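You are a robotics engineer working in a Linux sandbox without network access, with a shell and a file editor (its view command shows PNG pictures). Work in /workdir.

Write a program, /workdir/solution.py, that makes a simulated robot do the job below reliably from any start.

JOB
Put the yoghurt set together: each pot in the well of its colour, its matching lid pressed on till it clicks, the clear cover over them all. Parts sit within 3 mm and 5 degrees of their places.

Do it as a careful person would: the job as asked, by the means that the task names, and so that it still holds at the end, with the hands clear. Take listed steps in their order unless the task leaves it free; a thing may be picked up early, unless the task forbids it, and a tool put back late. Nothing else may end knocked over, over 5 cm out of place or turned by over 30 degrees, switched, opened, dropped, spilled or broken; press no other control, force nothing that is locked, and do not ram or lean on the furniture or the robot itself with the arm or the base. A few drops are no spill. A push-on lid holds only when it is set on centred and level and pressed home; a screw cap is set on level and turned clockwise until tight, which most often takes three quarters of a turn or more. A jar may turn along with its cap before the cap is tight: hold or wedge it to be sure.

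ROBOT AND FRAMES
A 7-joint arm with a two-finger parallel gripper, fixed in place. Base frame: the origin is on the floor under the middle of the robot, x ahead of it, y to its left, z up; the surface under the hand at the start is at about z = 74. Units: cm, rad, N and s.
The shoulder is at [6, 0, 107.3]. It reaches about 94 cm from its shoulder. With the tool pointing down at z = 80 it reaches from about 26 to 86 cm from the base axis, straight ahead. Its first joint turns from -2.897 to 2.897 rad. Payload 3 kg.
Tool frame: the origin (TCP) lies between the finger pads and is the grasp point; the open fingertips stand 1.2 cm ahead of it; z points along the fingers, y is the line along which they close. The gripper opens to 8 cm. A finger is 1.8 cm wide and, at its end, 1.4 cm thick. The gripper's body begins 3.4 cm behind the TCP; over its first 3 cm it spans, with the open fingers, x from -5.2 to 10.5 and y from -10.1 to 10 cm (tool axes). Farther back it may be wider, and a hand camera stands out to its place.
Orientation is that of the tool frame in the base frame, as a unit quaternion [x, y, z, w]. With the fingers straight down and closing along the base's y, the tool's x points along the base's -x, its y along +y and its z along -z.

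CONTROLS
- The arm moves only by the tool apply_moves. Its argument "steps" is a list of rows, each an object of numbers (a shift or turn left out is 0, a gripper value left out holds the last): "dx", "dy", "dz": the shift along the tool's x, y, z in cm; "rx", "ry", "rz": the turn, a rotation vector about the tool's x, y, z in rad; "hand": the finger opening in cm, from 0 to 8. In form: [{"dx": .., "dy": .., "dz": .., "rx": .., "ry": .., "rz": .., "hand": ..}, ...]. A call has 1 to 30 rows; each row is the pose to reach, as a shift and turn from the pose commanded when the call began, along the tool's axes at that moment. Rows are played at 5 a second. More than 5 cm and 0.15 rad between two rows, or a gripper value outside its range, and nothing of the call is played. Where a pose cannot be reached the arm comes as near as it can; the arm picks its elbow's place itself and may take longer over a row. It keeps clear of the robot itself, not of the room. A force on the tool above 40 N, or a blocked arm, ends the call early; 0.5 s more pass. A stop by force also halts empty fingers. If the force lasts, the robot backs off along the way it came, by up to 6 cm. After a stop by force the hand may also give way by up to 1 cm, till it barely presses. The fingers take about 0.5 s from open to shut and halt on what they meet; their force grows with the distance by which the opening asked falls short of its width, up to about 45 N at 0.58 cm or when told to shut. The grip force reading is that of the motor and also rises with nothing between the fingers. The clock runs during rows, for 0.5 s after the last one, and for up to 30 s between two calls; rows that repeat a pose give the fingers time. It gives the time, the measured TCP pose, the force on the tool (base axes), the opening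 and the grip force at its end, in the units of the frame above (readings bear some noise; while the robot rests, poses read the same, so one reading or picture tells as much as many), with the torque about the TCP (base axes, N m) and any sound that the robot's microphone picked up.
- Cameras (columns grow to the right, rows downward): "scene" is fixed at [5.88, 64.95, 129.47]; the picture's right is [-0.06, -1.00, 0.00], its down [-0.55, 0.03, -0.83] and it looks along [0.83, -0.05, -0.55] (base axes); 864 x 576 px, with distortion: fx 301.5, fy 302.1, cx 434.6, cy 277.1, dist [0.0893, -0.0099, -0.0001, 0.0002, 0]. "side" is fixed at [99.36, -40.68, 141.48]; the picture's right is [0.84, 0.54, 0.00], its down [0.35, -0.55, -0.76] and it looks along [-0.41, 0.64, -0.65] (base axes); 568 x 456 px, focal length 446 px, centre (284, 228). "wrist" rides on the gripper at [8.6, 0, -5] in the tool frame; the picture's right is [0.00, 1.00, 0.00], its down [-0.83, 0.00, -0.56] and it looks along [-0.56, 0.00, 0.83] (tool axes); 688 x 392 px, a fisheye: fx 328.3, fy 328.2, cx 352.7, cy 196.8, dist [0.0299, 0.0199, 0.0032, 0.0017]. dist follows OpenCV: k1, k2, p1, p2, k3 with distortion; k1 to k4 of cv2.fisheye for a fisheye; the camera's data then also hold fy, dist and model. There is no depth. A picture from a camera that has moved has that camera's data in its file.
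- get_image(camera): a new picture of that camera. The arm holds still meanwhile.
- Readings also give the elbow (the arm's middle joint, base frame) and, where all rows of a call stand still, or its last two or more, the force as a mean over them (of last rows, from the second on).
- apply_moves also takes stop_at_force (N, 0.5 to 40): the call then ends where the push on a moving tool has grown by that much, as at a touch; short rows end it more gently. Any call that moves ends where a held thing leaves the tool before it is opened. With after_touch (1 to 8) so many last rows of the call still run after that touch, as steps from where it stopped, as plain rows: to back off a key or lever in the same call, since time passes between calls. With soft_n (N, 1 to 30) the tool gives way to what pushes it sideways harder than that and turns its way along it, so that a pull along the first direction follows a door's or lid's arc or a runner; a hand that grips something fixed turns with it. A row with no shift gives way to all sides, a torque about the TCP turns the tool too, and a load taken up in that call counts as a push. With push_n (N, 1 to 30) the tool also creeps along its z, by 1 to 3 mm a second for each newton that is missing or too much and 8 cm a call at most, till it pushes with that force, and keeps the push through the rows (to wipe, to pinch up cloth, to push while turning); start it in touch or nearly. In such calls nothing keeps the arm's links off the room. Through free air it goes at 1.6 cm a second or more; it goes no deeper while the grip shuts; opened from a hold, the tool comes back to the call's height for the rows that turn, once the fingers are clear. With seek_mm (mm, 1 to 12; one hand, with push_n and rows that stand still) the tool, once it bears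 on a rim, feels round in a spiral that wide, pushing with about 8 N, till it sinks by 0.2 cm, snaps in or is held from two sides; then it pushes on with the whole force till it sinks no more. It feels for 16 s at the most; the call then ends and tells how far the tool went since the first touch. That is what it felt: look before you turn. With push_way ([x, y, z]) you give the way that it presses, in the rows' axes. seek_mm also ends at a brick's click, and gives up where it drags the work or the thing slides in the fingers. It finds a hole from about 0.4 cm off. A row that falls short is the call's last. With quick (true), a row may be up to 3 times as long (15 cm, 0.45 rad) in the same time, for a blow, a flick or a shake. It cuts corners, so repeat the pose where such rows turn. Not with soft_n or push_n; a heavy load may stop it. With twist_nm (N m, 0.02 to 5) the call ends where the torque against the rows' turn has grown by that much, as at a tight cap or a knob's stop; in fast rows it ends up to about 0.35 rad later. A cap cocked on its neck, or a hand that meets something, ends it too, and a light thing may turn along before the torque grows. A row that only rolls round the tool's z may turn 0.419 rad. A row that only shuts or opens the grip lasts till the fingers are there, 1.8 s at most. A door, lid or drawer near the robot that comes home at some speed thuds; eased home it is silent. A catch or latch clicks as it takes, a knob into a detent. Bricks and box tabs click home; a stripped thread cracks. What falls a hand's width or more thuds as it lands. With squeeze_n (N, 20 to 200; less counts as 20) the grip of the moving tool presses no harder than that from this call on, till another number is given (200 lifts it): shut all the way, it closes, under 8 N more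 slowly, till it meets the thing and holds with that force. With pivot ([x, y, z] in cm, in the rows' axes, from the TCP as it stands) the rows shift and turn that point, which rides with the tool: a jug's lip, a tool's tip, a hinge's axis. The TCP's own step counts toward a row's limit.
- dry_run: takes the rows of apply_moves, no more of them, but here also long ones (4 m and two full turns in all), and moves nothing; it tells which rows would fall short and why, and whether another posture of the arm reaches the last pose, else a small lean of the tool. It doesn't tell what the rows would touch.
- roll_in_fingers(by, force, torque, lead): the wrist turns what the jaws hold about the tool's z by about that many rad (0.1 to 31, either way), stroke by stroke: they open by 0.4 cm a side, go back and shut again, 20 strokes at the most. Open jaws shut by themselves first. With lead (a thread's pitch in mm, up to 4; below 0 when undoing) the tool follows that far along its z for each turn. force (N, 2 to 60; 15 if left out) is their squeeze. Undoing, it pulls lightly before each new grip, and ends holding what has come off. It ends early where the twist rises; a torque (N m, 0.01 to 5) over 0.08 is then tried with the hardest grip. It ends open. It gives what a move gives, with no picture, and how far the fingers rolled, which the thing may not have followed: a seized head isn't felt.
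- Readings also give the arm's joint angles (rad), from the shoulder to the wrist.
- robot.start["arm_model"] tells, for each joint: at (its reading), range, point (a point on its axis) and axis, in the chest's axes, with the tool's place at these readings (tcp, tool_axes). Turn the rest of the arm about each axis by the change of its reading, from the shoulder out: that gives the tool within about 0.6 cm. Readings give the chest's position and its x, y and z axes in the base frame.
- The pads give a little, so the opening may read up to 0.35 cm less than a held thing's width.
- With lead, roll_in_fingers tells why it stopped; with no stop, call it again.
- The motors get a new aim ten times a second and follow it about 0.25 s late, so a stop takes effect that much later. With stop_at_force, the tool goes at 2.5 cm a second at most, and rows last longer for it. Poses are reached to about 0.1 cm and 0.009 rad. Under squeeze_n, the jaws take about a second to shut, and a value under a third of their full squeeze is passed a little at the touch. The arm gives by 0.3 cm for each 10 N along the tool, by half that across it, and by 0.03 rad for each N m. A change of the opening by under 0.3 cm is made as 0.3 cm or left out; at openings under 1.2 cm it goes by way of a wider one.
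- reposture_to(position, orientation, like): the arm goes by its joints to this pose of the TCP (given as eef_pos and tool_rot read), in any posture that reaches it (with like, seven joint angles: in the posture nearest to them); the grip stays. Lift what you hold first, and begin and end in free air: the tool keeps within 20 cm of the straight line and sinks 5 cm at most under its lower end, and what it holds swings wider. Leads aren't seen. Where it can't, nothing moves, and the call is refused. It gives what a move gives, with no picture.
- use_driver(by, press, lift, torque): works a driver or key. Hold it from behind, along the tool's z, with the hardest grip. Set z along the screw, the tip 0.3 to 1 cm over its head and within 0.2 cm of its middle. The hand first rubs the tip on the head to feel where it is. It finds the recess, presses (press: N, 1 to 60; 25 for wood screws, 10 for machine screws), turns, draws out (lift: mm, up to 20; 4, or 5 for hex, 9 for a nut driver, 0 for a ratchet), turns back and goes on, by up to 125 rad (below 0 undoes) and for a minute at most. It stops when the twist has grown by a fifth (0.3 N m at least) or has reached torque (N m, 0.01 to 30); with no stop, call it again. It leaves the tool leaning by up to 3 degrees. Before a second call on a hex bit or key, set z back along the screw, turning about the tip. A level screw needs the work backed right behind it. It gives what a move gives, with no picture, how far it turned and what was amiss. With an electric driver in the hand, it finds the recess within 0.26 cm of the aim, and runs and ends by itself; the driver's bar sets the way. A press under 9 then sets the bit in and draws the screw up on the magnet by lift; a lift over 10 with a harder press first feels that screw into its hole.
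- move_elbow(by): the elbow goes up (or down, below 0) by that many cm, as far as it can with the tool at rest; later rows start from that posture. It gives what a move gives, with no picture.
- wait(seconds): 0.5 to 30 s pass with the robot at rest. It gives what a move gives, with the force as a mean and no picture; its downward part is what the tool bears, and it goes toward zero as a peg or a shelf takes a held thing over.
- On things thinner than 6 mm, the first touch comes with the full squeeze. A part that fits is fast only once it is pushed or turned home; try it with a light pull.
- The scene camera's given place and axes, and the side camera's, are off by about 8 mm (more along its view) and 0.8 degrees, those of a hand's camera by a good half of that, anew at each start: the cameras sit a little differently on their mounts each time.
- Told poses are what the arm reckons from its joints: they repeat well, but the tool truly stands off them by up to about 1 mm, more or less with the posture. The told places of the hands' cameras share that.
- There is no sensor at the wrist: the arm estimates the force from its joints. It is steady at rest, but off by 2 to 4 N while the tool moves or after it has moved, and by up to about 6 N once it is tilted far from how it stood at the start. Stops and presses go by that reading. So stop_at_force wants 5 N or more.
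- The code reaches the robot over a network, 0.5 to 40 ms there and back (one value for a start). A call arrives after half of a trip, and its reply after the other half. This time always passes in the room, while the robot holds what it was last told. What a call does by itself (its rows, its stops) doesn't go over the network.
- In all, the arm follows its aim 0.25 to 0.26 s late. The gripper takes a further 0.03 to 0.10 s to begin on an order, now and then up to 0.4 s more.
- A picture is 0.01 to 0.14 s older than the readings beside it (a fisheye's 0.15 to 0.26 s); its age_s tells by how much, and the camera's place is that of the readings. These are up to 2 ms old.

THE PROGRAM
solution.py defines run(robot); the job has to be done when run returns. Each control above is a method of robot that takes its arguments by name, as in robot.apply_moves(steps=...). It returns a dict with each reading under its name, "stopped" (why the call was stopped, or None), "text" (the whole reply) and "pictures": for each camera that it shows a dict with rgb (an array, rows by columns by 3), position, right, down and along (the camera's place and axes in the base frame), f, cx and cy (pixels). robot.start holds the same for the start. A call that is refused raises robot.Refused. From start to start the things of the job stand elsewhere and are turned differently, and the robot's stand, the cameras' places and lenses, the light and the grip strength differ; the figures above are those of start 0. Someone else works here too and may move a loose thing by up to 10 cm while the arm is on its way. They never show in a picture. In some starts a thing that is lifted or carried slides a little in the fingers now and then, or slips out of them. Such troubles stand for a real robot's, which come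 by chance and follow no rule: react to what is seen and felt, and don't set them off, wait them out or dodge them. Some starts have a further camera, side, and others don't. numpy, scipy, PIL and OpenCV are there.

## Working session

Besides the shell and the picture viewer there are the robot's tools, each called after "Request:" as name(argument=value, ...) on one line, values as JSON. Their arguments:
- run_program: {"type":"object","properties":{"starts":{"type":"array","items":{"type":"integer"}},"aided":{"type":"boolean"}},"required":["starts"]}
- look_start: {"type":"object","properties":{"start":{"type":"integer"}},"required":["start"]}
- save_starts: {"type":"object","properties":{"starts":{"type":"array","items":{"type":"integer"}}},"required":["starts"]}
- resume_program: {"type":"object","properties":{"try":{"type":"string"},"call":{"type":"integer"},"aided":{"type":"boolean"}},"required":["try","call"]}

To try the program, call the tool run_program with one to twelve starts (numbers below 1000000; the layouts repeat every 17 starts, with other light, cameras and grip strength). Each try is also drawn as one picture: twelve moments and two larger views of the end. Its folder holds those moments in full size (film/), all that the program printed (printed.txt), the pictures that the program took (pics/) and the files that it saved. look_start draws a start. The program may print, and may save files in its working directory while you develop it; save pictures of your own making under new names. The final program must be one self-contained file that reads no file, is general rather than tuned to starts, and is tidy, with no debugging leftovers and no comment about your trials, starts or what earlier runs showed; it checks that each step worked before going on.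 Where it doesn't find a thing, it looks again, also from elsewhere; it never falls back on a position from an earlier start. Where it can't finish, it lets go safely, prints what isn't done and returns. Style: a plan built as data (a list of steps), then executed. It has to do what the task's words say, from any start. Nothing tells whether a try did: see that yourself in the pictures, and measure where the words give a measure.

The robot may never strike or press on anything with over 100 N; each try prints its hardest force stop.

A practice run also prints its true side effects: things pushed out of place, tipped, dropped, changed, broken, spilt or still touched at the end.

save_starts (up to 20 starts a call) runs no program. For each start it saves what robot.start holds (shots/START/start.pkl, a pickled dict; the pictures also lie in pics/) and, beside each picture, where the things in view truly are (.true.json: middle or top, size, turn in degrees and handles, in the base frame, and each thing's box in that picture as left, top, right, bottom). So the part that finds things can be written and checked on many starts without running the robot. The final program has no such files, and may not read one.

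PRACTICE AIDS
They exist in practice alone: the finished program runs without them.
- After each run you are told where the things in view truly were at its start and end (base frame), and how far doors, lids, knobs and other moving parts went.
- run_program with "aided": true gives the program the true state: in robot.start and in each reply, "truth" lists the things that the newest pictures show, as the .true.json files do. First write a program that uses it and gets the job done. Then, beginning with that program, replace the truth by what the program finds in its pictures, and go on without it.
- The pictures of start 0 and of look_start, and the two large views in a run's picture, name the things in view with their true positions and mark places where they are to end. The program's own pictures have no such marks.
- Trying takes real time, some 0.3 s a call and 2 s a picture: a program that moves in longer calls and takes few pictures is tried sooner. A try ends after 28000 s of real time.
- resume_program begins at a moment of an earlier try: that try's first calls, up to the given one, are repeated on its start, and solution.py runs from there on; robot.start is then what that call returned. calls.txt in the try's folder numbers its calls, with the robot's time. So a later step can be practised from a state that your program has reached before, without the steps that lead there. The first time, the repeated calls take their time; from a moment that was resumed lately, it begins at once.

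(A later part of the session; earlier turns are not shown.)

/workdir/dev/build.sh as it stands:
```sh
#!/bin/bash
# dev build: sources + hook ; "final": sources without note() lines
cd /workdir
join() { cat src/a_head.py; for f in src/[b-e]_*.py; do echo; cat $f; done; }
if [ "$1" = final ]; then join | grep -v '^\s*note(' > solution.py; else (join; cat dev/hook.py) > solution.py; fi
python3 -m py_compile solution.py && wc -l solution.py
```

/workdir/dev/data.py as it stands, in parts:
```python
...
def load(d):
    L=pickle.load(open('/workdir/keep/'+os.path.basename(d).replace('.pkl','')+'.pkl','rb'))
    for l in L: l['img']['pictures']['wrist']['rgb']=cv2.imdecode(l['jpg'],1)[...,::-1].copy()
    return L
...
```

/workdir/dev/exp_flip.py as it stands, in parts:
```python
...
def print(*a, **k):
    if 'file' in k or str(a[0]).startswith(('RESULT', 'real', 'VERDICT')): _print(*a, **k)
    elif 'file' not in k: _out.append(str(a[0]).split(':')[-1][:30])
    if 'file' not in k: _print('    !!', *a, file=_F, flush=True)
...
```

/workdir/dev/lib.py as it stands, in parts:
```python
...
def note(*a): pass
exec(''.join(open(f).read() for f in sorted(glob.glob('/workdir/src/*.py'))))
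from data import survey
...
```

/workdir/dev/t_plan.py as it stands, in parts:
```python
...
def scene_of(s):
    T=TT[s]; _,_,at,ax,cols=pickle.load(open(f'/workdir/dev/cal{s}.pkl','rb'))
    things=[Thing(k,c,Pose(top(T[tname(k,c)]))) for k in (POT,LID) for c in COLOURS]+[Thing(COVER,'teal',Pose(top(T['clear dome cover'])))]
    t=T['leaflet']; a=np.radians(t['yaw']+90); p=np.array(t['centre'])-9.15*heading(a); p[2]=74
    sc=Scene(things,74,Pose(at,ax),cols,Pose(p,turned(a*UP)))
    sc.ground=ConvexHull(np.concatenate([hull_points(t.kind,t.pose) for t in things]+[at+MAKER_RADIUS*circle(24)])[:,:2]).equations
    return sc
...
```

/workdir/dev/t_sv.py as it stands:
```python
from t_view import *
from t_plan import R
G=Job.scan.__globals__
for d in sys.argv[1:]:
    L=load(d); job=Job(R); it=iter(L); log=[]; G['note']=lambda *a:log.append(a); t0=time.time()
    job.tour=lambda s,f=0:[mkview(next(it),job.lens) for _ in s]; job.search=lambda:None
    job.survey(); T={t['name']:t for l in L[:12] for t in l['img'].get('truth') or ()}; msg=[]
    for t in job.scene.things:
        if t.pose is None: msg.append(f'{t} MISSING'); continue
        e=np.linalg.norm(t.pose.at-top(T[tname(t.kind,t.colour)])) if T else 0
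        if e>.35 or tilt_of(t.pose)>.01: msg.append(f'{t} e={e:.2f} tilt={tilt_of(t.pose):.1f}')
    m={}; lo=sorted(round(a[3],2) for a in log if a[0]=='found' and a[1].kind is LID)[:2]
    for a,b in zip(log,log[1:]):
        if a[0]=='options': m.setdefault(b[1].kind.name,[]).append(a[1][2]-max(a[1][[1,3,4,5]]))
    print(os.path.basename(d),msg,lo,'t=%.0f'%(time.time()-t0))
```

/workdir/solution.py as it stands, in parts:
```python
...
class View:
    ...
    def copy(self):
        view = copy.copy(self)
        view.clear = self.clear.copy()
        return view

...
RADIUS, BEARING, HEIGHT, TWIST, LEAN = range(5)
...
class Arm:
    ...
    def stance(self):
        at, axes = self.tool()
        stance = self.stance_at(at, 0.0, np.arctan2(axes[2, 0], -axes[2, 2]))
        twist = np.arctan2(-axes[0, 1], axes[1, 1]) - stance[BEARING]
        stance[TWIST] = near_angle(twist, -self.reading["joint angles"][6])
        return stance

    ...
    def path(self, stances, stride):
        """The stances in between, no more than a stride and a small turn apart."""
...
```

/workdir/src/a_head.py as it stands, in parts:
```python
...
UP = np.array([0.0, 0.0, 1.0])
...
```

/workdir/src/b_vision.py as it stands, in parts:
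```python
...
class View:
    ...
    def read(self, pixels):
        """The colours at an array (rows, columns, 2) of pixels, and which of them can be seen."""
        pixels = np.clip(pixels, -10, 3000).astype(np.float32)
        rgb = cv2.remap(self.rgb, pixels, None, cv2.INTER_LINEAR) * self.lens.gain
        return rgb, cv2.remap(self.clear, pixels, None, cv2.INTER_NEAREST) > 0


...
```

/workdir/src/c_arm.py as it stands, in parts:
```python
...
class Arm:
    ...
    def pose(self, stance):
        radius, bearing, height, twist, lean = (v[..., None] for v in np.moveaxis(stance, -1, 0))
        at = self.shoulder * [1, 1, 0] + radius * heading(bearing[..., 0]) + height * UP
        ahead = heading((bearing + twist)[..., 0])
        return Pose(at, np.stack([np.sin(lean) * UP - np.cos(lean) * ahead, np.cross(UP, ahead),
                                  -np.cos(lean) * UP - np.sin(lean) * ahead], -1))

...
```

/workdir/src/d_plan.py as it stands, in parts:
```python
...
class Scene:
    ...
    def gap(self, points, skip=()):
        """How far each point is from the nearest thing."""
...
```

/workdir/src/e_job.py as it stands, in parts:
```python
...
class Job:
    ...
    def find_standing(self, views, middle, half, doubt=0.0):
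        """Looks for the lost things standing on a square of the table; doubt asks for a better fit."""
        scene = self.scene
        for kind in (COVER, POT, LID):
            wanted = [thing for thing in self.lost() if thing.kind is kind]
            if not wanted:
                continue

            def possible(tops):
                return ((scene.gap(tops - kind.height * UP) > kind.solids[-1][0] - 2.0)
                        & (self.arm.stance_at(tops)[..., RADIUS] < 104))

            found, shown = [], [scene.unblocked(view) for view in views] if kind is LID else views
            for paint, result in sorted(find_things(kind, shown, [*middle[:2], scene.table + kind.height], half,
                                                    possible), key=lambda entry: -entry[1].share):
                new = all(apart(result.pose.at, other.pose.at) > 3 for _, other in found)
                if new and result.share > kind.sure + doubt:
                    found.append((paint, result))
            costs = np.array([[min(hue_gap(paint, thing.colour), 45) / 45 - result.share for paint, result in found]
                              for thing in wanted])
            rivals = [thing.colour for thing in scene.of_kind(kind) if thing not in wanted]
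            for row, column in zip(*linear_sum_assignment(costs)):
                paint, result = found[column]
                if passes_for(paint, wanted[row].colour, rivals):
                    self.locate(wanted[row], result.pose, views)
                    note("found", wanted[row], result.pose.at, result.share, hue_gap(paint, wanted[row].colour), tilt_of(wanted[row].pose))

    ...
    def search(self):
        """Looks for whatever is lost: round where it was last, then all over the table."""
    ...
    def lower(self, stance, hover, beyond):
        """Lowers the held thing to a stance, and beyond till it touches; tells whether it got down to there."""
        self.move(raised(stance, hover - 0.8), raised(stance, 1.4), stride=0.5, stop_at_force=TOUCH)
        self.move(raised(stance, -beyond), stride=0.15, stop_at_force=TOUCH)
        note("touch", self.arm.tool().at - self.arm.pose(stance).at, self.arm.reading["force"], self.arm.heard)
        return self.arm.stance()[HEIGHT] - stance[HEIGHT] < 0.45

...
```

```bash
cd /workdir && python3 - <<'E'
def sub(p,a,b):
    s=open(p).read(); assert s.count(a)==1,(p,a); open(p,'w').write(s.replace(a,b))
p='src/e_job.py'
sub(p,'kind.solids[-1][0] - 2.0)','kind.solids[-1][0] - 1.4)')
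sub(p,'if new and result.share > kind.sure + doubt:','if new and result.share > kind.sure + doubt and possible(result.pose.at):')
E
cd dev; export OMP_NUM_THREADS=1; timeout 570 python3 t_scan2.py pot,lid ../keep/017*.pkl ../keep/018*.pkl ../keep/021_start{87,88,89,90,91,93}.pkl | grep -v bad=0 | cut -c1-200; cat > t.py <<'E'
from t_plan import *
for s in range(17):
    sc=scene_of(s); print(s,[(str(t),round(float(g),1)) for t in sc.things for g in [sc.gap(t.pose.at-t.kind.height*UP,(t,))-t.kind.solids[-1][0]] if g<2],end='; ')
E
python3 t.py
```

```text
018_start80 n=8 bad=1 cpu=6.3 39 purple pot 0 z83.0 NONE 0.54
0 [('cover', 1.1)]; 1 [('red pot', 1.8)]; 2 []; 3 []; 4 []; 5 []; 6 []; 7 []; 8 []; 9 []; 10 []; 11 []; 12 []; 13 [('cover', 1.6)]; 14 []; 15 []; 16 [('cover', 0.3)]; 
```

```bash
cd /workdir && sed -i 's|kind.solids\[-1\]\[0\] - 1.4)|kind.solids[-1][0] / 2)|' src/e_job.py && python3 - <<'E'
import glob,re,collections,numpy as np
D=collections.defaultdict(list)
for f in glob.glob('runs/01[4-8]*/moves.txt')+glob.glob('runs/021*/moves.txt'):
    L=open(f).read().split('\n'); kind=None; seat=False
    for i,l in enumerate(L):
        if '# held' in l: kind=re.search('pot|lid|cover',l)[0]; seat=False
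        if '# maker' in l: seat=True
        if '# touch' in l and seat:
            v=eval(re.search(r'\[.*?\]',l)[0]); D[kind,'stopped' in L[i-1]].append(v[2])
for k,v in sorted(D.items()): print(k,len(v),np.percentile(v,[0,5,50,95,100]).round(2))
E
```

```text
('cover', False) 1 [-0.04 -0.04 -0.04 -0.04 -0.04]
('cover', True) 20 [-0.08 -0.04 -0.    0.05  0.05]
('lid', True) 286 [0.03 0.11 0.18 1.2  1.79]
('pot', False) 16 [-0.15 -0.14 -0.03  0.    0.01]
('pot', True) 245 [-0.14 -0.07 -0.01  0.06  1.69]
```

```bash
cd /workdir && python3 - <<'E'
import glob,re,collections,numpy as np
for f in sorted(glob.glob('runs/01[4-8]*/moves.txt')+glob.glob('runs/021*/moves.txt')):
    L=open(f).read().split('\n'); kind=None; seat=False; out=[]
    for i,l in enumerate(L):
        if '# held' in l: kind=re.search(r'\w+ pot|\w+ lid|cover',l)[0]; seat=False
        if '# maker' in l: seat=True
        if '# touch' in l and seat:
            v=eval(re.search(r'\[.*?\]',l)[0])
            if v[2]>.33: out.append((i,kind,v[2]))
    if out: print(f,out[:6],len(out))
E
```

```text
runs/014_start52/moves.txt [(77, 'blue pot', 1.69)] 1
runs/015_start55/moves.txt [(633, 'blue lid', 1.16), (644, 'blue lid', 1.17), (655, 'blue lid', 1.16), (706, 'green lid', 1.21), (718, 'green lid', 1.2), (729, 'green lid', 1.23)] 22
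runs/015_start58/moves.txt [(451, 'purple lid', 1.18), (462, 'purple lid', 1.16), (473, 'purple lid', 1.16), (526, 'purple lid', 1.16), (537, 'purple lid', 1.19), (548, 'purple lid', 1.18)] 11
runs/015_start61/moves.txt [(977, 'green lid', 1.21), (988, 'green lid', 1.2), (999, 'green lid', 1.25), (1028, 'purple lid', 1.19), (1039, 'purple lid', 1.2), (1050, 'purple lid', 1.19)] 19
runs/015_start63/moves.txt [(457, 'blue lid', 1.19), (469, 'blue lid', 1.18), (519, 'green lid', 1.13), (530, 'green lid', 1.17), (541, 'green lid', 1.17), (571, 'yellow lid', 1.21)] 29
runs/017_start71/moves.txt [(307, 'red lid', 1.15), (318, 'red lid', 1.16)] 2
runs/018_start83/moves.txt [(388, 'purple lid', 0.37)] 1
```

```bash
cd /workdir && python3 - <<'E'
def sub(p,a,b):
    s=open(p).read(); assert s.count(a)==1,(p,a); open(p,'w').write(s.replace(a,b))
p='src/e_job.py'
sub(p,'and beyond till it touches; tells whether it got down to there."""','and beyond till it touches; tells whether it came to rest there."""')
sub(p,'return self.arm.stance()[HEIGHT] - stance[HEIGHT] < 0.45','return -0.35 < self.arm.stance()[HEIGHT] - stance[HEIGHT] < 0.45')
import glob
for p in glob.glob('src/*.py'):
    s=open(p).read(); open(p,'w').write(s.rstrip('\n')+'\n')
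sub('src/a_head.py','''1.0])

# ---''','''1.0])


# ---''')
E
dev/build.sh final; python3 dev/lint.py; sed -n 146,156p solution.py | cat -A | cut -c1-60; cd dev; OMP_NUM_THREADS=1 python3 t_sv.py ../keep/022*.pkl ../keep/020_start1002.pkl
```

```text
1496 solution.py
    grid = np.stack(np.meshgrid(*lines, indexing="ij"), -1)$
    shell = np.ones(grid.shape[:3], bool)$
    shell[1:-1, 1:-1, 1:-1] = False$
    return grid[shell]$
$
$
# ----------------------------------------------------------
$
@dataclass$
class Lens:$
    """What is learnt about the wrist camera: its shift and 
022_start91.pkl [] [np.float64(0.83), np.float64(0.89)] t=10
020_start1002.pkl [] [np.float64(0.91), np.float64(0.97)] t=10
```

Request:
run_program(starts=[204,205,206,207,208,209,210,211,212,213,214,215])

```text
start 204: the program ran to its end; ended at 441 s after 219 calls; force stops 0; side effects: none; picture: runs/023_start204/film.png
truly, at the start (base frame, cm): yoghurt maker middle [64.1, 33.5, 76.7], turned 139.0 degrees; red stoneware pot middle [39.5, 36.8, 77.5], turned -168.0 degrees; orange stoneware pot middle [55.1, 63.1, 77.5], turned 166.0 degrees; yellow stoneware pot middle [43.6, 57.4, 77.5], turned 57.0 degrees; green stoneware pot middle [56.0, 74.1, 77.5], turned 102.0 degrees; blue stoneware pot middle [30.6, 57.9, 77.5], turned 120.0 degrees; purple stoneware pot middle [53.2, 54.7, 77.5], turned 45.0 degrees; clear dome cover middle [88.0, 15.5, 78.9], turned -46.0 degrees; red pot lid middle [69.6, 5.3, 74.7], turned 111.0 degrees; orange pot lid middle [31.1, 42.5, 74.7], turned 145.0 degrees; yellow pot lid middle [39.0, 48.1, 74.7], turned -31.0 degrees; green pot lid middle [83.4, -5.1, 74.7], turned 114.0 degrees; blue pot lid middle [59.2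, 14.5, 74.7], turned -137.0 degrees; purple pot lid middle [52.1, 19.7, 74.7], turned 58.0 degrees
truly, at the end (base frame, cm): yoghurt maker middle [64.1, 33.5, 76.7], turned 139.0 degrees; red stoneware pot middle [71.0, 35.9, 80.8], turned -179.0 degrees; orange stoneware pot middle [65.5, 40.7, 80.8], turned 126.0 degrees; yellow stoneware pot middle [58.7, 38.3, 80.8], turned 24.0 degrees; green stoneware pot middle [57.4, 31.2, 80.8], turned 159.0 degrees; blue stoneware pot middle [62.8, 26.4, 80.8], turned 78.0 degrees; purple stoneware pot middle [69.6, 28.9, 80.8], turned 49.0 degrees; clear dome cover middle [64.2, 33.5, 83.4], turned -44.0 degrees; red pot lid middle [71.0, 35.9, 84.0], turned -149.0 degrees; orange pot lid middle [65.5, 40.7, 84.0], turned 155.0 degrees; yellow pot lid middle [58.7, 38.3, 84.0], turned -16.0 degrees; green pot lid middle [57.4, 31.2, 84.0], turned 143.0 degrees; blue pot lid middle [62.8, 26.4, 84.0], turned 175.0 degrees; purple pot lid middle [69.6, 28.9, 84.0], turned 94.0 degrees
set the red pot in its well: the fingers missed the red pot
set the red pot in its well: something has been moved
The set is together.

start 205: the program ran to its end; ended at 472 s after 236 calls; force stops 0; side effects: none; picture: runs/023_start205/film.png
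truly, at the start (base frame, cm): yoghurt maker middle [63.4, 13.0, 76.7], turned -56.0 degrees; red stoneware pot middle [71.8, 31.3, 77.5], turned -102.0 degrees; orange stoneware pot middle [60.8, 32.3, 77.5], turned 46.0 degrees; yellow stoneware pot middle [38.9, 44.7, 77.5], turned -46.0 degrees; green stoneware pot middle [71.4, 47.2, 77.5], turned 151.0 degrees; blue stoneware pot middle [48.9, 3.6, 77.5], turned 149.0 degrees; purple stoneware pot middle [38.0, 24.4, 77.5], turned 99.0 degrees; clear dome cover middle [83.6, -6.5, 78.9], turned -48.0 degrees; red pot lid middle [61.2, -11.6, 74.7], turned 5.0 degrees; orange pot lid middle [32.3, 32.0, 74.7], turned 96.0 degrees; yellow pot lid middle [46.9, 35.4, 74.7], turned 37.0 degrees; green pot lid middle [87.5, -26.0, 74.7], turned 39.0 degrees; blue pot lid middle [71.6, -21.3, 74.7], turned -15.0 degrees; purple pot lid middle [67.8, 55.6, 74.7], turned 26.0 degrees
truly, at the end (base frame, cm): yoghurt maker middle [63.4, 13.0, 76.7], turned -56.0 degrees; red stoneware pot middle [56.3, 12.5, 80.8], turned -38.0 degrees; orange stoneware pot middle [60.3, 6.6, 80.8], turned 68.0 degrees; yellow stoneware pot middle [67.4, 6.9, 80.8], turned -81.0 degrees; green stoneware pot middle [70.7, 13.5, 80.8], turned 64.0 degrees; blue stoneware pot middle [66.7, 19.4, 80.8], turned 159.0 degrees; purple stoneware pot middle [59.5, 19.1, 80.8], turned 81.0 degrees; clear dome cover middle [63.5, 13.0, 83.4], turned -37.0 degrees; red pot lid middle [56.3, 12.5, 84.0], turned 83.0 degrees; orange pot lid middle [60.3, 6.6, 84.0], turned 111.0 degrees; yellow pot lid middle [67.4, 6.9, 84.0], turned 61.0 degrees; green pot lid middle [70.7, 13.5, 84.0], turned 150.0 degrees; blue pot lid middle [66.7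, 19.4, 84.0], turned 73.0 degrees; purple pot lid middle [59.5, 19.1, 84.0], turned 10.0 degrees
set the blue pot in its well: the blue pot slipped out of the fingers
The set is together.

start 206: the program ran to its end; ended at 373 s after 185 calls; force stops 0; side effects: none; picture: runs/023_start206/film.png
truly, at the start (base frame, cm): yoghurt maker middle [44.6, 36.6, 76.7], turned -49.0 degrees; red stoneware pot middle [30.7, 62.9, 77.5], turned 8.0 degrees; orange stoneware pot middle [22.5, 72.2, 77.5], turned -29.0 degrees; yellow stoneware pot middle [9.7, 71.5, 77.5], turned 152.0 degrees; green stoneware pot middle [20.0, 82.4, 77.5], turned 171.0 degrees; blue stoneware pot middle [39.7, 59.4, 77.5], turned 131.0 degrees; purple stoneware pot middle [61.8, 43.0, 77.5], turned -13.0 degrees; clear dome cover middle [65.6, 14.3, 78.9], turned -59.0 degrees; red pot lid middle [35.5, 19.9, 74.7], turned 32.0 degrees; orange pot lid middle [16.6, 57.5, 74.7], turned 85.0 degrees; yellow pot lid middle [26.1, 52.8, 74.7], turned -65.0 degrees; green pot lid middle [55.7, -2.9, 74.7], turned -62.0 degrees; blue pot lid middle [47.8, 3.8, 74.7], turned -3.0 degrees; purple pot lid middle [37.1, 70.9, 74.7], turned -174.0 degrees
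truly, at the end (base frame, cm): yoghurt maker middle [44.6, 36.6, 76.7], turned -49.0 degrees; red stoneware pot middle [37.6, 35.3, 80.8], turned -11.0 degrees; orange stoneware pot middle [42.3, 29.8, 80.8], turned -114.0 degrees; yellow stoneware pot middle [49.4, 31.2, 80.8], turned 101.0 degrees; green stoneware pot middle [51.7, 38.0, 80.8], turned -166.0 degrees; blue stoneware pot middle [47.0, 43.4, 80.8], turned 116.0 degrees; purple stoneware pot middle [40.0, 42.2, 80.8], turned -17.0 degrees; clear dome cover middle [44.6, 36.7, 83.4], turned -1.0 degrees; red pot lid middle [37.6, 35.3, 84.0], turned 40.0 degrees; orange pot lid middle [42.3, 29.8, 84.0], turned -20.0 degrees; yellow pot lid middle [49.4, 31.2, 84.0], turned -156.0 degrees; green pot lid middle [51.7, 38.0, 84.0], turned -48.0 degrees; blue pot lid middle [47.0, 43.4, 84.0], turned 91.0 degrees; purple pot lid middle [40.0, 42.2, 84.0], turned -143.0 degrees
The set is together.

start 207: the program ran to its end; ended at 377 s after 186 calls; force stops 0; side effects: none; picture: runs/023_start207/film.png
truly, at the start (base frame, cm): yoghurt maker middle [51.2, 9.0, 76.7], turned -89.0 degrees; red stoneware pot middle [27.9, 24.1, 77.5], turned 91.0 degrees; orange stoneware pot middle [61.3, 37.1, 77.5], turned 147.0 degrees; yellow stoneware pot middle [36.0, 55.2, 77.5], turned -91.0 degrees; green stoneware pot middle [44.3, 54.9, 77.5], turned 31.0 degrees; blue stoneware pot middle [52.6, 33.4, 77.5], turned 2.0 degrees; purple stoneware pot middle [38.8, 35.6, 77.5], turned -82.0 degrees; clear dome cover middle [62.7, -18.2, 78.9], turned -156.0 degrees; red pot lid middle [34.5, -5.6, 74.7], turned 172.0 degrees; orange pot lid middle [78.1, 44.3, 74.7],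 turned 119.0 degrees; yellow pot lid middle [32.0, 8.2, 74.7], turned 81.0 degrees; green pot lid middle [50.8, -40.3, 74.7], turned 68.0 degrees; blue pot lid middle [44.7, -28.5, 74.7], turned -41.0 degrees; purple pot lid middle [38.9, 26.8, 74.7], turned 37.0 degrees
truly, at the end (base frame, cm): yoghurt maker middle [51.2, 9.0, 76.7], turned -89.0 degrees; red stoneware pot middle [45.0, 12.4, 80.8], turned 55.0 degrees; orange stoneware pot middle [45.1, 5.3, 80.8], turned 92.0 degrees; yellow stoneware pot middle [51.4, 1.8, 80.8], turned -144.0 degrees; green stoneware pot middle [57.6, 5.5, 80.8], turned -76.0 degrees; blue stoneware pot middle [57.5, 12.7, 80.8], turned -25.0 degrees; purple stoneware pot middle [51.1, 16.3, 80.8], turned -110.0 degrees; clear dome cover middle [51.2, 9.0, 83.4], turned -110.0 degrees; red pot lid middle [45.0, 12.4, 84.0], turned 45.0 degrees; orange pot lid middle [45.1, 5.3, 84.0], turned 32.0 degrees; yellow pot lid middle [51.4, 1.8, 84.0], turned 60.0 degrees; green pot lid middle [57.6, 5.5, 84.0], turned 64.0 degrees; blue pot lid middle [57.5, 12.7, 84.0], turned 91.0 degrees; purple pot lid middle [51.1, 16.3, 84.0], turned -40.0 degrees
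The set is together.

start 208: the program ran to its end; ended at 382 s after 191 calls; force stops 0; side effects: none; picture: runs/023_start208/film.png
truly, at the start (base frame, cm): yoghurt maker middle [40.3, 64.9, 76.7], turned 179.0 degrees; red stoneware pot middle [-4.3, 58.3, 77.5], turned 83.0 degrees; orange stoneware pot middle [5.4, 82.3, 77.5], turned 45.0 degrees; yellow stoneware pot middle [15.9, 45.1, 77.5], turned -175.0 degrees; green stoneware pot middle [8.1, 73.6, 77.5], turned -164.0 degrees; blue stoneware pot middle [18.3, 54.8, 77.5], turned -44.0 degrees; purple stoneware pot middle [16.0, 68.1, 77.5], turned -52.0 degrees; clear dome cover middle [69.9, 57.4, 78.9], turned -13.0 degrees; red pot lid middle [48.1, 46.4, 74.7], turned 100.0 degrees; orange pot lid middle [36.9, 47.6, 74.7], turned -173.0 degrees; yellow pot lid middle [5.8, 65.5, 74.7], turned 74.0 degrees; green pot lid middle [78.9, 36.9, 74.7], turned -52.0 degrees; blue pot lid middle [64.5, 38.7, 74.7], turned 158.0 degrees; purple pot lid middle [7.1, 48.3, 74.7], turned 164.0 degrees
truly, at the end (base frame, cm): yoghurt maker middle [40.3, 64.9, 76.7], turned 179.0 degrees; red stoneware pot middle [44.1, 71.2, 80.8], turned -126.0 degrees; orange stoneware pot middle [36.8, 71.3, 80.8], turned -2.0 degrees; yellow stoneware pot middle [33.1, 65.2, 80.8], turned 175.0 degrees; green stoneware pot middle [36.5, 58.9, 80.8], turned -132.0 degrees; blue stoneware pot middle [43.7, 58.7, 80.8], turned -64.0 degrees; purple stoneware pot middle [47.4, 64.9, 80.8], turned -76.0 degrees; clear dome cover middle [40.1, 64.9, 83.4], turned 8.0 degrees; red pot lid middle [44.1, 71.2, 84.0], turned 167.0 degrees; orange pot lid middle [36.8, 71.3, 84.0], turned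 133.0 degrees; yellow pot lid middle [33.1, 65.2, 84.0], turned -6.0 degrees; green pot lid middle [36.5, 58.9, 84.0], turned 42.0 degrees; blue pot lid middle [43.7, 58.7, 84.0], turned 141.0 degrees; purple pot lid middle [47.4, 64.9, 84.0], turned -164.0 degrees
The set is together.

start 209: the program ran to its end; ended at 434 s after 216 calls; force stops 0; side effects: none; picture: runs/023_start209/film.png
truly, at the start (base frame, cm): yoghurt maker middle [57.8, 45.9, 76.7], turned -31.0 degrees; red stoneware pot middle [27.5, 43.8, 77.5], turned 89.0 degrees; orange stoneware pot middle [49.2, 64.3, 77.5], turned -34.0 degrees; yellow stoneware pot middle [16.1, 54.3, 77.5], turned -78.0 degrees; green stoneware pot middle [44.7, 81.4, 77.5], turned 51.0 degrees; blue stoneware pot middle [39.8, 36.2, 77.5], turned -127.0 degrees; purple stoneware pot middle [38.5, 47.9, 77.5], turned 119.0 degrees; clear dome cover middle [85.4, 32.5, 78.9], turned -37.0 degrees; red pot lid middle [74.9, 16.3, 74.7], turned -9.0 degrees; orange pot lid middle [36.7, 70.1, 74.7], turned 164.0 degrees; yellow pot lid middle [23.4, 64.2, 74.7], turned -68.0 degrees; green pot lid middle [83.7, 12.6, 74.7], turned 61.0 degrees; blue pot lid middle [55.5, 26.3, 74.7], turned 56.0 degrees; purple pot lid middle [31.4, 58.2, 74.7], turned 53.0 degrees
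truly, at the end (base frame, cm): yoghurt maker middle [57.8, 45.9, 76.7], turned -31.0 degrees; red stoneware pot middle [51.6, 42.5, 80.8], turned 67.0 degrees; orange stoneware pot middle [57.7, 38.8, 80.8], turned -112.0 degrees; yellow stoneware pot middle [64.0, 42.1, 80.8], turned -121.0 degrees; green stoneware pot middle [64.1, 49.3, 80.8], turned 21.0 degrees; blue stoneware pot middle [58.0, 53.2, 80.8], turned -144.0 degrees; purple stoneware pot middle [51.7, 49.7, 80.8], turned 158.0 degrees; clear dome cover middle [57.9, 45.9, 83.4], turned 0.0 degrees; red pot lid middle [51.6, 42.5, 84.0], turned 73.0 degrees; orange pot lid middle [57.7, 38.8, 84.0], turned -156.0 degrees; yellow pot lid middle [64.0, 42.1, 84.0], turned -100.0 degrees; green pot lid middle [64.1, 49.3, 84.0], turned 63.0 degrees; blue pot lid middle [58.0, 53.2, 84.0], turned 132.0 degrees; purple pot lid middle [51.7, 49.7, 84.0], turned 87.0 degrees
set the blue pot in its well: something has been moved
The set is together.

start 210: the program ran to its end; ended at 415 s after 207 calls; force stops 0; side effects: none; picture: runs/023_start210/film.png
truly, at the start (base frame, cm): yoghurt maker middle [47.5, 32.3, 76.7], turned 142.0 degrees; red stoneware pot middle [11.2, 62.2, 77.5], turned -136.0 degrees; orange stoneware pot middle [42.2, 59.6, 77.5], turned 170.0 degrees; yellow stoneware pot middle [20.4, 67.7, 77.5], turned -171.0 degrees; green stoneware pot middle [47.3, 78.6, 77.5], turned 178.0 degrees; blue stoneware pot middle [64.8, 44.7, 77.5], turned 2.0 degrees; purple stoneware pot middle [55.7, 49.9, 77.5], turned 37.0 degrees; clear dome cover middle [79.5, 25.9, 78.9], turned -34.0 degrees; red pot lid middle [58.3, 16.3, 74.7], turned -23.0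 degrees; orange pot lid middle [9.9, 45.1, 74.7], turned -91.0 degrees; yellow pot lid middle [26.3, 33.5, 74.7], turned 38.0 degrees; green pot lid middle [77.1, 5.1, 74.7], turned -46.0 degrees; blue pot lid middle [64.9, 12.1, 74.7], turned -123.0 degrees; purple pot lid middle [28.1, 51.9, 74.7], turned -170.0 degrees
truly, at the end (base frame, cm): yoghurt maker middle [47.5, 32.3, 76.7], turned 142.0 degrees; red stoneware pot middle [54.2, 35.1, 80.8], turned 176.0 degrees; orange stoneware pot middle [48.5, 39.5, 80.8], turned 148.0 degrees; yellow stoneware pot middle [41.9, 36.9, 80.8], turned 157.0 degrees; green stoneware pot middle [40.8, 29.7, 80.8], turned -170.0 degrees; blue stoneware pot middle [46.4, 25.2, 80.8], turned -33.0 degrees; purple stoneware pot middle [53.2, 28.0, 80.8], turned -53.0 degrees; clear dome cover middle [47.6, 32.4, 83.4], turned -5.0 degrees; red pot lid middle [54.2, 35.1, 84.0], turned -22.0 degrees; orange pot lid middle [48.5, 39.5, 84.0], turned 175.0 degrees; yellow pot lid middle [41.9, 36.9, 84.0], turned -45.0 degrees; green pot lid middle [40.8, 29.7, 84.0], turned 20.0 degrees; blue pot lid middle [46.4, 25.2, 84.0], turned -161.0 degrees; purple pot lid middle [53.2, 28.0, 84.0], turned 96.0 degrees
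The set is together.

start 211: the program ran to its end; ended at 383 s after 190 calls; force stops 0; side effects: none; picture: runs/023_start211/film.png
truly, at the start (base frame, cm): yoghurt maker middle [61.0, 37.8, 76.7], turned -28.0 degrees; red stoneware pot middle [25.3, 62.2, 77.5], turned 45.0 degrees; orange stoneware pot middle [38.7, 50.7, 77.5], turned 39.0 degrees; yellow stoneware pot middle [20.0, 47.5, 77.5], turned -101.0 degrees; green stoneware pot middle [32.8, 68.9, 77.5], turned -79.0 degrees; blue stoneware pot middle [37.4, 42.2, 77.5], turned -32.0 degrees; purple stoneware pot middle [26.9, 41.5, 77.5], turned -169.0 degrees; clear dome cover middle [94.6, 18.8, 78.9], turned 134.0 degrees; red pot lid middle [54.1, 17.9, 74.7], turned -28.0 degrees; orange pot lid middle [47.8, 24.4, 74.7], turned -35.0 degrees; yellow pot lid middle [37.8, 31.7, 74.7], turned 51.0 degrees; green pot lid middle [85.0, -1.4, 74.7], turned -147.0 degrees; blue pot lid middle [71.5, 19.1, 74.7], turned -15.0 degrees; purple pot lid middle [51.0, 56.2, 74.7], turned -146.0 degrees
truly, at the end (base frame, cm): yoghurt maker middle [61.0, 37.8, 76.7], turned -28.0 degrees; red stoneware pot middle [55.0, 34.1, 80.8], turned -91.0 degrees; orange stoneware pot middle [61.2, 30.7, 80.8], turned 11.0 degrees; yellow stoneware pot middle [67.4, 34.4, 80.8], turned -145.0 degrees; green stoneware pot middle [67.2, 41.6, 80.8], turned -114.0 degrees; blue stoneware pot middle [60.9, 45.0, 80.8], turned -46.0 degrees; purple stoneware pot middle [54.6, 41.2, 80.8], turned 169.0 degrees; clear dome cover middle [61.0, 37.7, 83.4], turned 156.0 degrees; red pot lid middle [55.0, 34.1, 84.0], turned 70.0 degrees; orange pot lid middle [61.2, 30.7, 84.0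], turned -106.0 degrees; yellow pot lid middle [67.4, 34.4, 84.0], turned -17.0 degrees; green pot lid middle [67.2, 41.6, 84.0], turned -47.0 degrees; blue pot lid middle [60.9, 45.0, 84.0], turned 37.0 degrees; purple pot lid middle [54.6, 41.2, 84.0], turned -154.0 degrees
The set is together.

start 212: the program ran to its end; ended at 396 s after 198 calls; force stops 0; side effects: none; picture: runs/023_start212/film.png
truly, at the start (base frame, cm): yoghurt maker middle [55.5, 33.6, 76.7], turned -31.0 degrees; red stoneware pot middle [41.4, 22.5, 77.5], turned 157.0 degrees; orange stoneware pot middle [45.9, 55.5, 77.5], turned 138.0 degrees; yellow stoneware pot middle [21.8, 40.6, 77.5], turned -85.0 degrees; green stoneware pot middle [23.3, 61.2, 77.5], turned 76.0 degrees; blue stoneware pot middle [37.0, 72.6, 77.5], turned -135.0 degrees; purple stoneware pot middle [39.7, 60.6, 77.5], turned -27.0 degrees; clear dome cover middle [86.9, 20.5, 78.9], turned -32.0 degrees; red pot lid middle [59.1, 9.1, 74.7], turned 179.0 degrees; orange pot lid middle [14.1, 46.0, 74.7], turned -56.0 degrees; yellow pot lid middle [38.9, 49.6, 74.7], turned -31.0 degrees; green pot lid middle [75.2, 2.0, 74.7], turned -156.0 degrees; blue pot lid middle [70.6, 9.9, 74.7], turned -33.0 degrees; purple pot lid middle [36.6, 37.3, 74.7], turned 80.0 degrees
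truly, at the end (base frame, cm): yoghurt maker middle [55.5, 33.6, 76.7], turned -31.0 degrees; red stoneware pot middle [49.3, 30.2, 80.8], turned 159.0 degrees; orange stoneware pot middle [55.4, 26.4, 80.8], turned 31.0 degrees; yellow stoneware pot middle [61.7, 29.9, 80.8], turned -123.0 degrees; green stoneware pot middle [61.8, 37.0, 80.8], turned 59.0 degrees; blue stoneware pot middle [55.7, 40.8, 80.8], turned 139.0 degrees; purple stoneware pot middle [49.4, 37.5, 80.8], turned -24.0 degrees; clear dome cover middle [55.6, 33.7, 83.4], turned -30.0 degrees; red pot lid middle [49.3, 30.2, 84.0], turned -86.0 degrees; orange pot lid middle [55.4, 26.4, 84.0], turned -97.0 degrees; yellow pot lid middle [61.7, 29.9, 84.0], turned -146.0 degrees; green pot lid middle [61.8, 37.0, 84.0], turned -135.0 degrees; blue pot lid middle [55.7, 40.8, 84.0], turned 79.0 degrees; purple pot lid middle [49.4, 37.5, 84.0], turned 117.0 degrees
set the yellow pot in its well: something has been moved
The set is together.

start 213: the program ran to its end; ended at 386 s after 193 calls; force stops 0; side effects: none; picture: runs/023_start213/film.png
truly, at the start (base frame, cm): yoghurt maker middle [55.1, 19.6, 76.7], turned -55.0 degrees; red stoneware pot middle [30.7, 45.3, 77.5], turned -52.0 degrees; orange stoneware pot middle [25.2, 39.1, 77.5], turned -95.0 degrees; yellow stoneware pot middle [28.7, 61.6, 77.5], turned 166.0 degrees; green stoneware pot middle [32.1, 23.3, 77.5], turned 30.0 degrees; blue stoneware pot middle [53.1, -1.9, 77.5], turned -76.0 degrees; purple stoneware pot middle [68.3, 33.1, 77.5], turned 59.0 degrees; clear dome cover middle [78.1, -0.4, 78.9], turned -53.0 degrees; red pot lid middle [56.4, -12.0, 74.7], turned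 35.0 degrees; orange pot lid middle [44.2, 65.9, 74.7], turned -68.0 degrees; yellow pot lid middle [47.6, 37.0, 74.7], turned 30.0 degrees; green pot lid middle [63.6, -9.1, 74.7], turned -56.0 degrees; blue pot lid middle [79.4, -23.9, 74.7], turned 122.0 degrees; purple pot lid middle [50.2, 54.8, 74.7], turned -168.0 degrees
truly, at the end (base frame, cm): yoghurt maker middle [55.1, 19.7, 76.7], turned -55.0 degrees; red stoneware pot middle [47.9, 19.0, 80.8], turned -89.0 degrees; orange stoneware pot middle [52.1, 13.1, 80.8], turned -133.0 degrees; yellow stoneware pot middle [59.3, 13.7, 80.8], turned -174.0 degrees; green stoneware pot middle [62.3, 20.4, 80.8], turned 8.0 degrees; blue stoneware pot middle [58.2, 26.2, 80.8], turned -64.0 degrees; purple stoneware pot middle [51.0, 25.6, 80.8], turned 90.0 degrees; clear dome cover middle [55.2, 19.7, 83.4], turned -36.0 degrees; red pot lid middle [47.9, 19.0, 84.0], turned 138.0 degrees; orange pot lid middle [52.1, 13.1, 84.0], turned -165.0 degrees; yellow pot lid middle [59.3, 13.7, 84.0], turned 95.0 degrees; green pot lid middle [62.3, 20.4, 84.0], turned 8.0 degrees; blue pot lid middle [58.2, 26.2, 84.0], turned 155.0 degrees; purple pot lid middle [51.0, 25.6, 84.0], turned 107.0 degrees
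set the orange pot in its well: something has been moved
The set is together.

start 214: the program ran to its end; ended at 385 s after 191 calls; force stops 0; side effects: none; picture: runs/023_start214/film.png
truly, at the start (base frame, cm): yoghurt maker middle [66.2, 7.6, 76.7], turned 36.0 degrees; red stoneware pot middle [42.4, 18.3, 77.5], turned -170.0 degrees; orange stoneware pot middle [72.4, 29.9, 77.5], turned -59.0 degrees; yellow stoneware pot middle [57.8, 38.8, 77.5], turned -130.0 degrees; green stoneware pot middle [58.6, 54.9, 77.5], turned -83.0 degrees; blue stoneware pot middle [55.7, 23.0, 77.5], turned 134.0 degrees; purple stoneware pot middle [44.9, 32.5, 77.5], turned -72.0 degrees; clear dome cover middle [94.8, -12.9, 78.9], turned -43.0 degrees; red pot lid middle [64.6, -14.7, 74.7], turned 118.0 degrees; orange pot lid middle [46.5, 55.6, 74.7], turned 94.0 degrees; yellow pot lid middle [62.4, 46.3, 74.7], turned 140.0 degrees; green pot lid middle [77.5, -28.9, 74.7], turned 169.0 degrees; blue pot lid middle [71.9, -20.4, 74.7], turned 130.0 degrees; purple pot lid middle [40.4, 41.9, 74.7], turned 136.0 degrees
truly, at the end (base frame, cm): yoghurt maker middle [66.2, 7.6, 76.7], turned 36.0 degrees; red stoneware pot middle [67.1, 0.5, 80.8], turned 163.0 degrees; orange stoneware pot middle [72.9, 4.7, 80.8], turned -51.0 degrees; yellow stoneware pot middle [72.1, 11.9, 80.8], turned -139.0 degrees; green stoneware pot middle [65.4, 14.7, 80.8], turned 175.0 degrees; blue stoneware pot middle [59.7, 10.5, 80.8], turned 114.0 degrees; purple stoneware pot middle [60.4, 3.3, 80.8], turned -109.0 degrees; clear dome cover middle [66.2, 7.6, 83.4], turned -27.0 degrees; red pot lid middle [67.1, 0.5, 84.0], turned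 173.0 degrees; orange pot lid middle [72.9, 4.7, 84.0], turned 102.0 degrees; yellow pot lid middle [72.1, 11.9, 84.0], turned 152.0 degrees; green pot lid middle [65.4, 14.7, 84.0], turned -96.0 degrees; blue pot lid middle [59.7, 10.5, 84.0], turned 134.0 degrees; purple pot lid middle [60.4, 3.3, 84.0], turned 37.0 degrees
The set is together.

start 215: the program ran to its end; ended at 376 s after 185 calls; force stops 0; side effects: none; picture: runs/023_start215/film.png
truly, at the start (base frame, cm): yoghurt maker middle [71.1, 15.9, 76.7], turned -49.0 degrees; red stoneware pot middle [69.9, 38.9, 77.5], turned -147.0 degrees; orange stoneware pot middle [42.8, 29.6, 77.5], turned 88.0 degrees; yellow stoneware pot middle [32.1, 47.8, 77.5], turned 37.0 degrees; green stoneware pot middle [61.7, 56.1, 77.5], turned -142.0 degrees; blue stoneware pot middle [61.0, 45.1, 77.5], turned -166.0 degrees; purple stoneware pot middle [33.9, 34.7, 77.5], turned -112.0 degrees; clear dome cover middle [94.5, -1.5, 78.9], turned 141.0 degrees; red pot lid middle [52.0, 10.1, 74.7], turned 38.0 degrees; orange pot lid middle [52.4, 58.2, 74.7], turned 137.0 degrees; yellow pot lid middle [58.8, 33.8, 74.7], turned -26.0 degrees; green pot lid middle [85.8, -19.3, 74.7], turned 121.0 degrees; blue pot lid middle [71.4, -9.8, 74.7], turned 149.0 degrees; purple pot lid middle [52.3, 41.1, 74.7], turned -67.0 degrees
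truly, at the end (base frame, cm): yoghurt maker middle [71.1, 15.9, 76.7], turned -49.0 degrees; red stoneware pot middle [64.1, 14.5, 80.8], turned -100.0 degrees; orange stoneware pot middle [68.8, 9.2, 80.8], turned 58.0 degrees; yellow stoneware pot middle [75.9, 10.6, 80.8], turned 44.0 degrees; green stoneware pot middle [78.2, 17.4, 80.8], turned -180.0 degrees; blue stoneware pot middle [73.5, 22.8, 80.8], turned 126.0 degrees; purple stoneware pot middle [66.3, 21.4, 80.8], turned -143.0 degrees; clear dome cover middle [71.1, 15.9, 83.4], turned 156.0 degrees; red pot lid middle [64.1, 14.5, 84.0], turned 89.0 degrees; orange pot lid middle [68.8, 9.2, 84.0], turned 100.0 degrees; yellow pot lid middle [75.9, 10.6, 84.0], turned -61.0 degrees; green pot lid middle [78.2, 17.4, 84.0], turned -159.0 degrees; blue pot lid middle [73.5, 22.8, 84.0], turned 107.0 degrees; purple pot lid middle [66.3, 21.4, 84.0], turned -153.0 degrees
The set is together.
```

```bash
cd /workdir && cp solution.py dev/final_023.py && cat > dev/offsets.py <<'E'
import sys,numpy as np
# start maker x y yaw, six pots x y, cover x y
for l in sys.stdin:
    v=np.array(l.split(),float); m=v[1]+1j*v[2]; p=v[4:16:2]+1j*v[5:16:2]; c=v[16]+1j*v[17]
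    w=m+7.2*np.exp(1j*np.radians(v[3]-120+60*np.arange(6))); u=(m-6)/abs(m-6)
    print(int(v[0]),'pots mm',(10*abs(p-w)).round(1),'mean(out,left)',np.round(10*(p-w).mean()/u,1),'cover',np.round(10*(c-m)/u,1))
E
python3 dev/offsets.py <<'E'
204 64.1 33.5 139 71.0 35.9 65.5 40.7 58.7 38.3 57.4 31.2 62.8 26.4 69.6 28.9 64.2 33.5
205 63.4 13.0 -56 56.3 12.5 60.3 6.6 67.4 6.9 70.7 13.5 66.7 19.4 59.5 19.1 63.5 13.0
206 44.6 36.6 -49 37.6 35.3 42.3 29.8 49.4 31.2 51.7 38.0 47.0 43.4 40.0 42.2 44.6 36.7
207 51.2 9.0 -89 45.0 12.4 45.1 5.3 51.4 1.8 57.6 5.5 57.5 12.7 51.1 16.3 51.2 9.0
208 40.3 64.9 179 44.1 71.2 36.8 71.3 33.1 65.2 36.5 58.9 43.7 58.7 47.4 64.9 40.1 64.9
209 57.8 45.9 -31 51.6 42.5 57.7 38.8 64.0 42.1 64.1 49.3 58.0 53.2 51.7 49.7 57.9 45.9
210 47.5 32.3 142 54.2 35.1 48.5 39.5 41.9 36.9 40.8 29.7 46.4 25.2 53.2 28.0 47.6 32.4
211 61.0 37.8 -28 55.0 34.1 61.2 30.7 67.4 34.4 67.2 41.6 60.9 45.0 54.6 41.2 61.0 37.7
212 55.5 33.6 -31 49.3 30.2 55.4 26.4 61.7 29.9 61.8 37.0 55.7 40.8 49.4 37.5 55.6 33.7
213 55.1 19.7 -55 47.9 19.0 52.1 13.1 59.3 13.7 62.3 20.4 58.2 26.2 51.0 25.6 55.2 19.7
214 66.2 7.6 36 67.1 0.5 72.9 4.7 72.1 11.9 65.4 14.7 59.7 10.5 60.4 3.3 66.2 7.6
215 71.1 15.9 -49 64.1 14.5 68.8 9.2 75.9 10.6 78.2 17.4 73.5 22.8 66.3 21.4 71.1 15.9
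E
python3 - <<'E'
import cv2,glob,os,numpy as np
T=[]
for s in (204,205,208,211):
    f=sorted(glob.glob(f'/workdir/runs/023_start{s}/pics/*_wrist.png'),key=lambda f:int(os.path.basename(f).split('_')[0]))
    import json
    k=next(x for x in f[::-1][1:] if 102<json.load(open(x[:-3]+'json'))['position'][2]<105)
    T.append(np.vstack([cv2.imread(k)[:300,180:520],cv2.imread(f[-1])[:392,120:580][::1].copy().__class__ and cv2.resize(cv2.imread(f[-1])[:,120:564],(340,300))]))
cv2.imwrite('/workdir/v/ends.png',np.hstack(T))
E
```

```text
204 pots mm [1.1 1.3 0.8 1.2 0.8 1.4] mean(out,left) (0.9+0.2j) cover (0.9-0.5j)
205 pots mm [0.8 0.9 1.3 1.2 1.6 1.8] mean(out,left) (0.8-0.2j) cover (1-0.2j)
206 pots mm [1.  0.4 0.8 0.4 0.6 2.1] mean(out,left) (0.8-0.1j) cover (0.7+0.7j)
207 pots mm [1.3 0.7 0.7 1.  1.3 1. ] mean(out,left) (0.8-0.2j) cover 0j
208 pots mm [1.6 1.  1.7 1.9 1.3 1.6] mean(out,left) (1+0.9j) cover (-0.9+1.8j)
209 pots mm [1.3 1.  1.  0.9 1.3 1.2] mean(out,left) (0.6-0.1j) cover (0.7-0.7j)
210 pots mm [1.1 0.7 1.8 1.  1.  1.4] mean(out,left) (0.6+0.8j) cover (1.4+0.2j)
211 pots mm [1.6 1.1 0.5 1.  1.5 0.5] mean(out,left) (0.6-0j) cover (-0.6-0.8j)
212 pots mm [1.3 0.3 0.3 0.9 0.7 2. ] mean(out,left) (0.6-0j) cover (1.4+0.3j)
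213 pots mm [0.8 0.9 1.2 0.8 0.6 0.3] mean(out,left) (0.2-0.4j) cover (0.9-0.4j)
214 pots mm [1.6 1.3 1.  0.8 0.8 0.7] mean(out,left) (0.7-0.1j) cover 0j
215 pots mm [0.7 1.2 1.5 1.3 1.1 1. ] mean(out,left) (0.5+0.7j) cover 0j
```

View /workdir/v/ends.png

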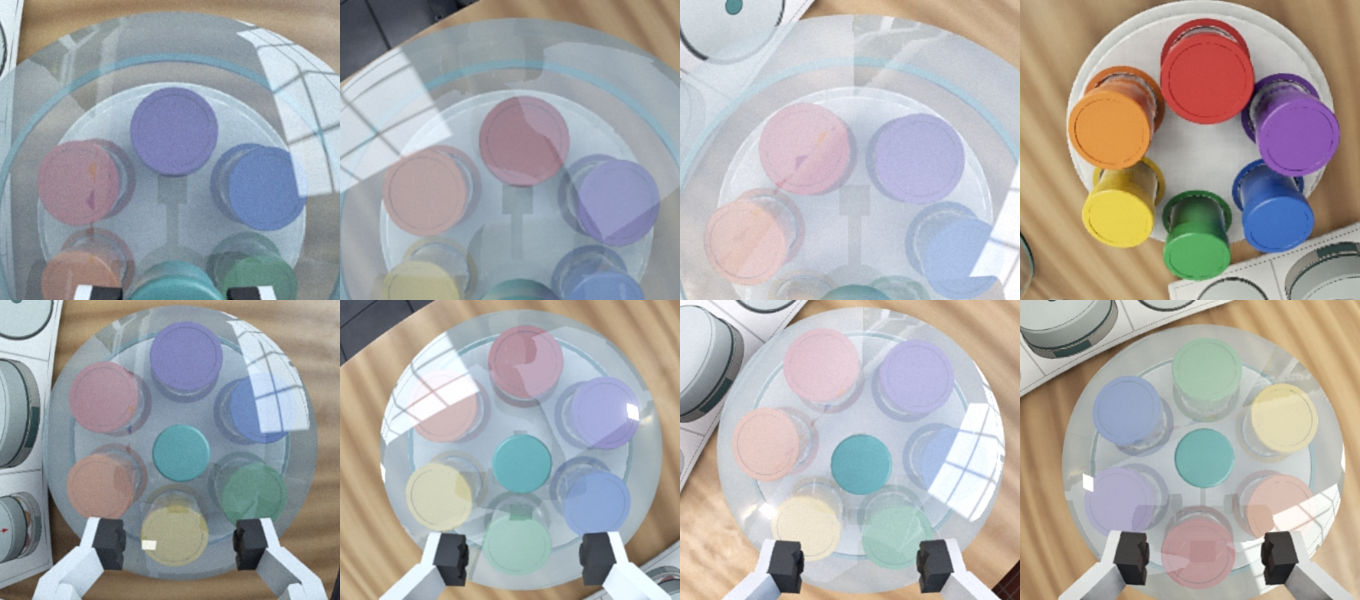

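```bash
cd /workdir && python3 - <<'E'
import glob,re,collections,numpy as np
D=collections.defaultdict(list)
for f in glob.glob('runs/014*/moves.txt')+glob.glob('runs/018*/moves.txt')+glob.glob('runs/021*/moves.txt'):
    L=open(f).read().split('\n'); kind=None; seat=False; after=False
    for i,l in enumerate(L):
        m=re.search(r' t [\d.]+ (\[.*?\])',l)
        if m: p=eval(m[1]); u=complex(p[0]-6,p[1]); u/=abs(u)
        if '# held' in l: kind=re.search('pot|lid|cover',l)[0]; seat=False
        if '# maker' in l: seat=True
        g=lambda:complex(*eval(re.search(r'\[.*?\]',l)[0])[:2])/u
        if '# touch' in l and seat: D['touch',kind].append(g()); after=True
        elif '# seated' in l and after: D['seated',kind].append(g()); after=False
for k,v in sorted(D.items()):
    v=10*np.array(v); v=v[abs(v)<4]; print(k,len(v),'mean',v.mean().round(2),'sd',v.real.std().round(2),v.imag.std().round(2),'max',abs(v).max().round(1))
E
```

```text
('seated', 'cover') 16 mean (0.31+0.29j) sd 0.58 0.54 max 1.4
('seated', 'lid') 133 mean (0.46+0.22j) sd 0.47 0.61 max 1.9
('seated', 'pot') 138 mean (0.18+0.08j) sd 0.42 0.49 max 1.5
('touch', 'cover') 16 mean (0.2+0.11j) sd 0.33 0.48 max 1.2
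('touch', 'lid') 133 mean (0.36-0.02j) sd 0.31 0.29 max 1.2
('touch', 'pot') 139 mean (0.3+0.04j) sd 0.28 0.32 max 1.1
```

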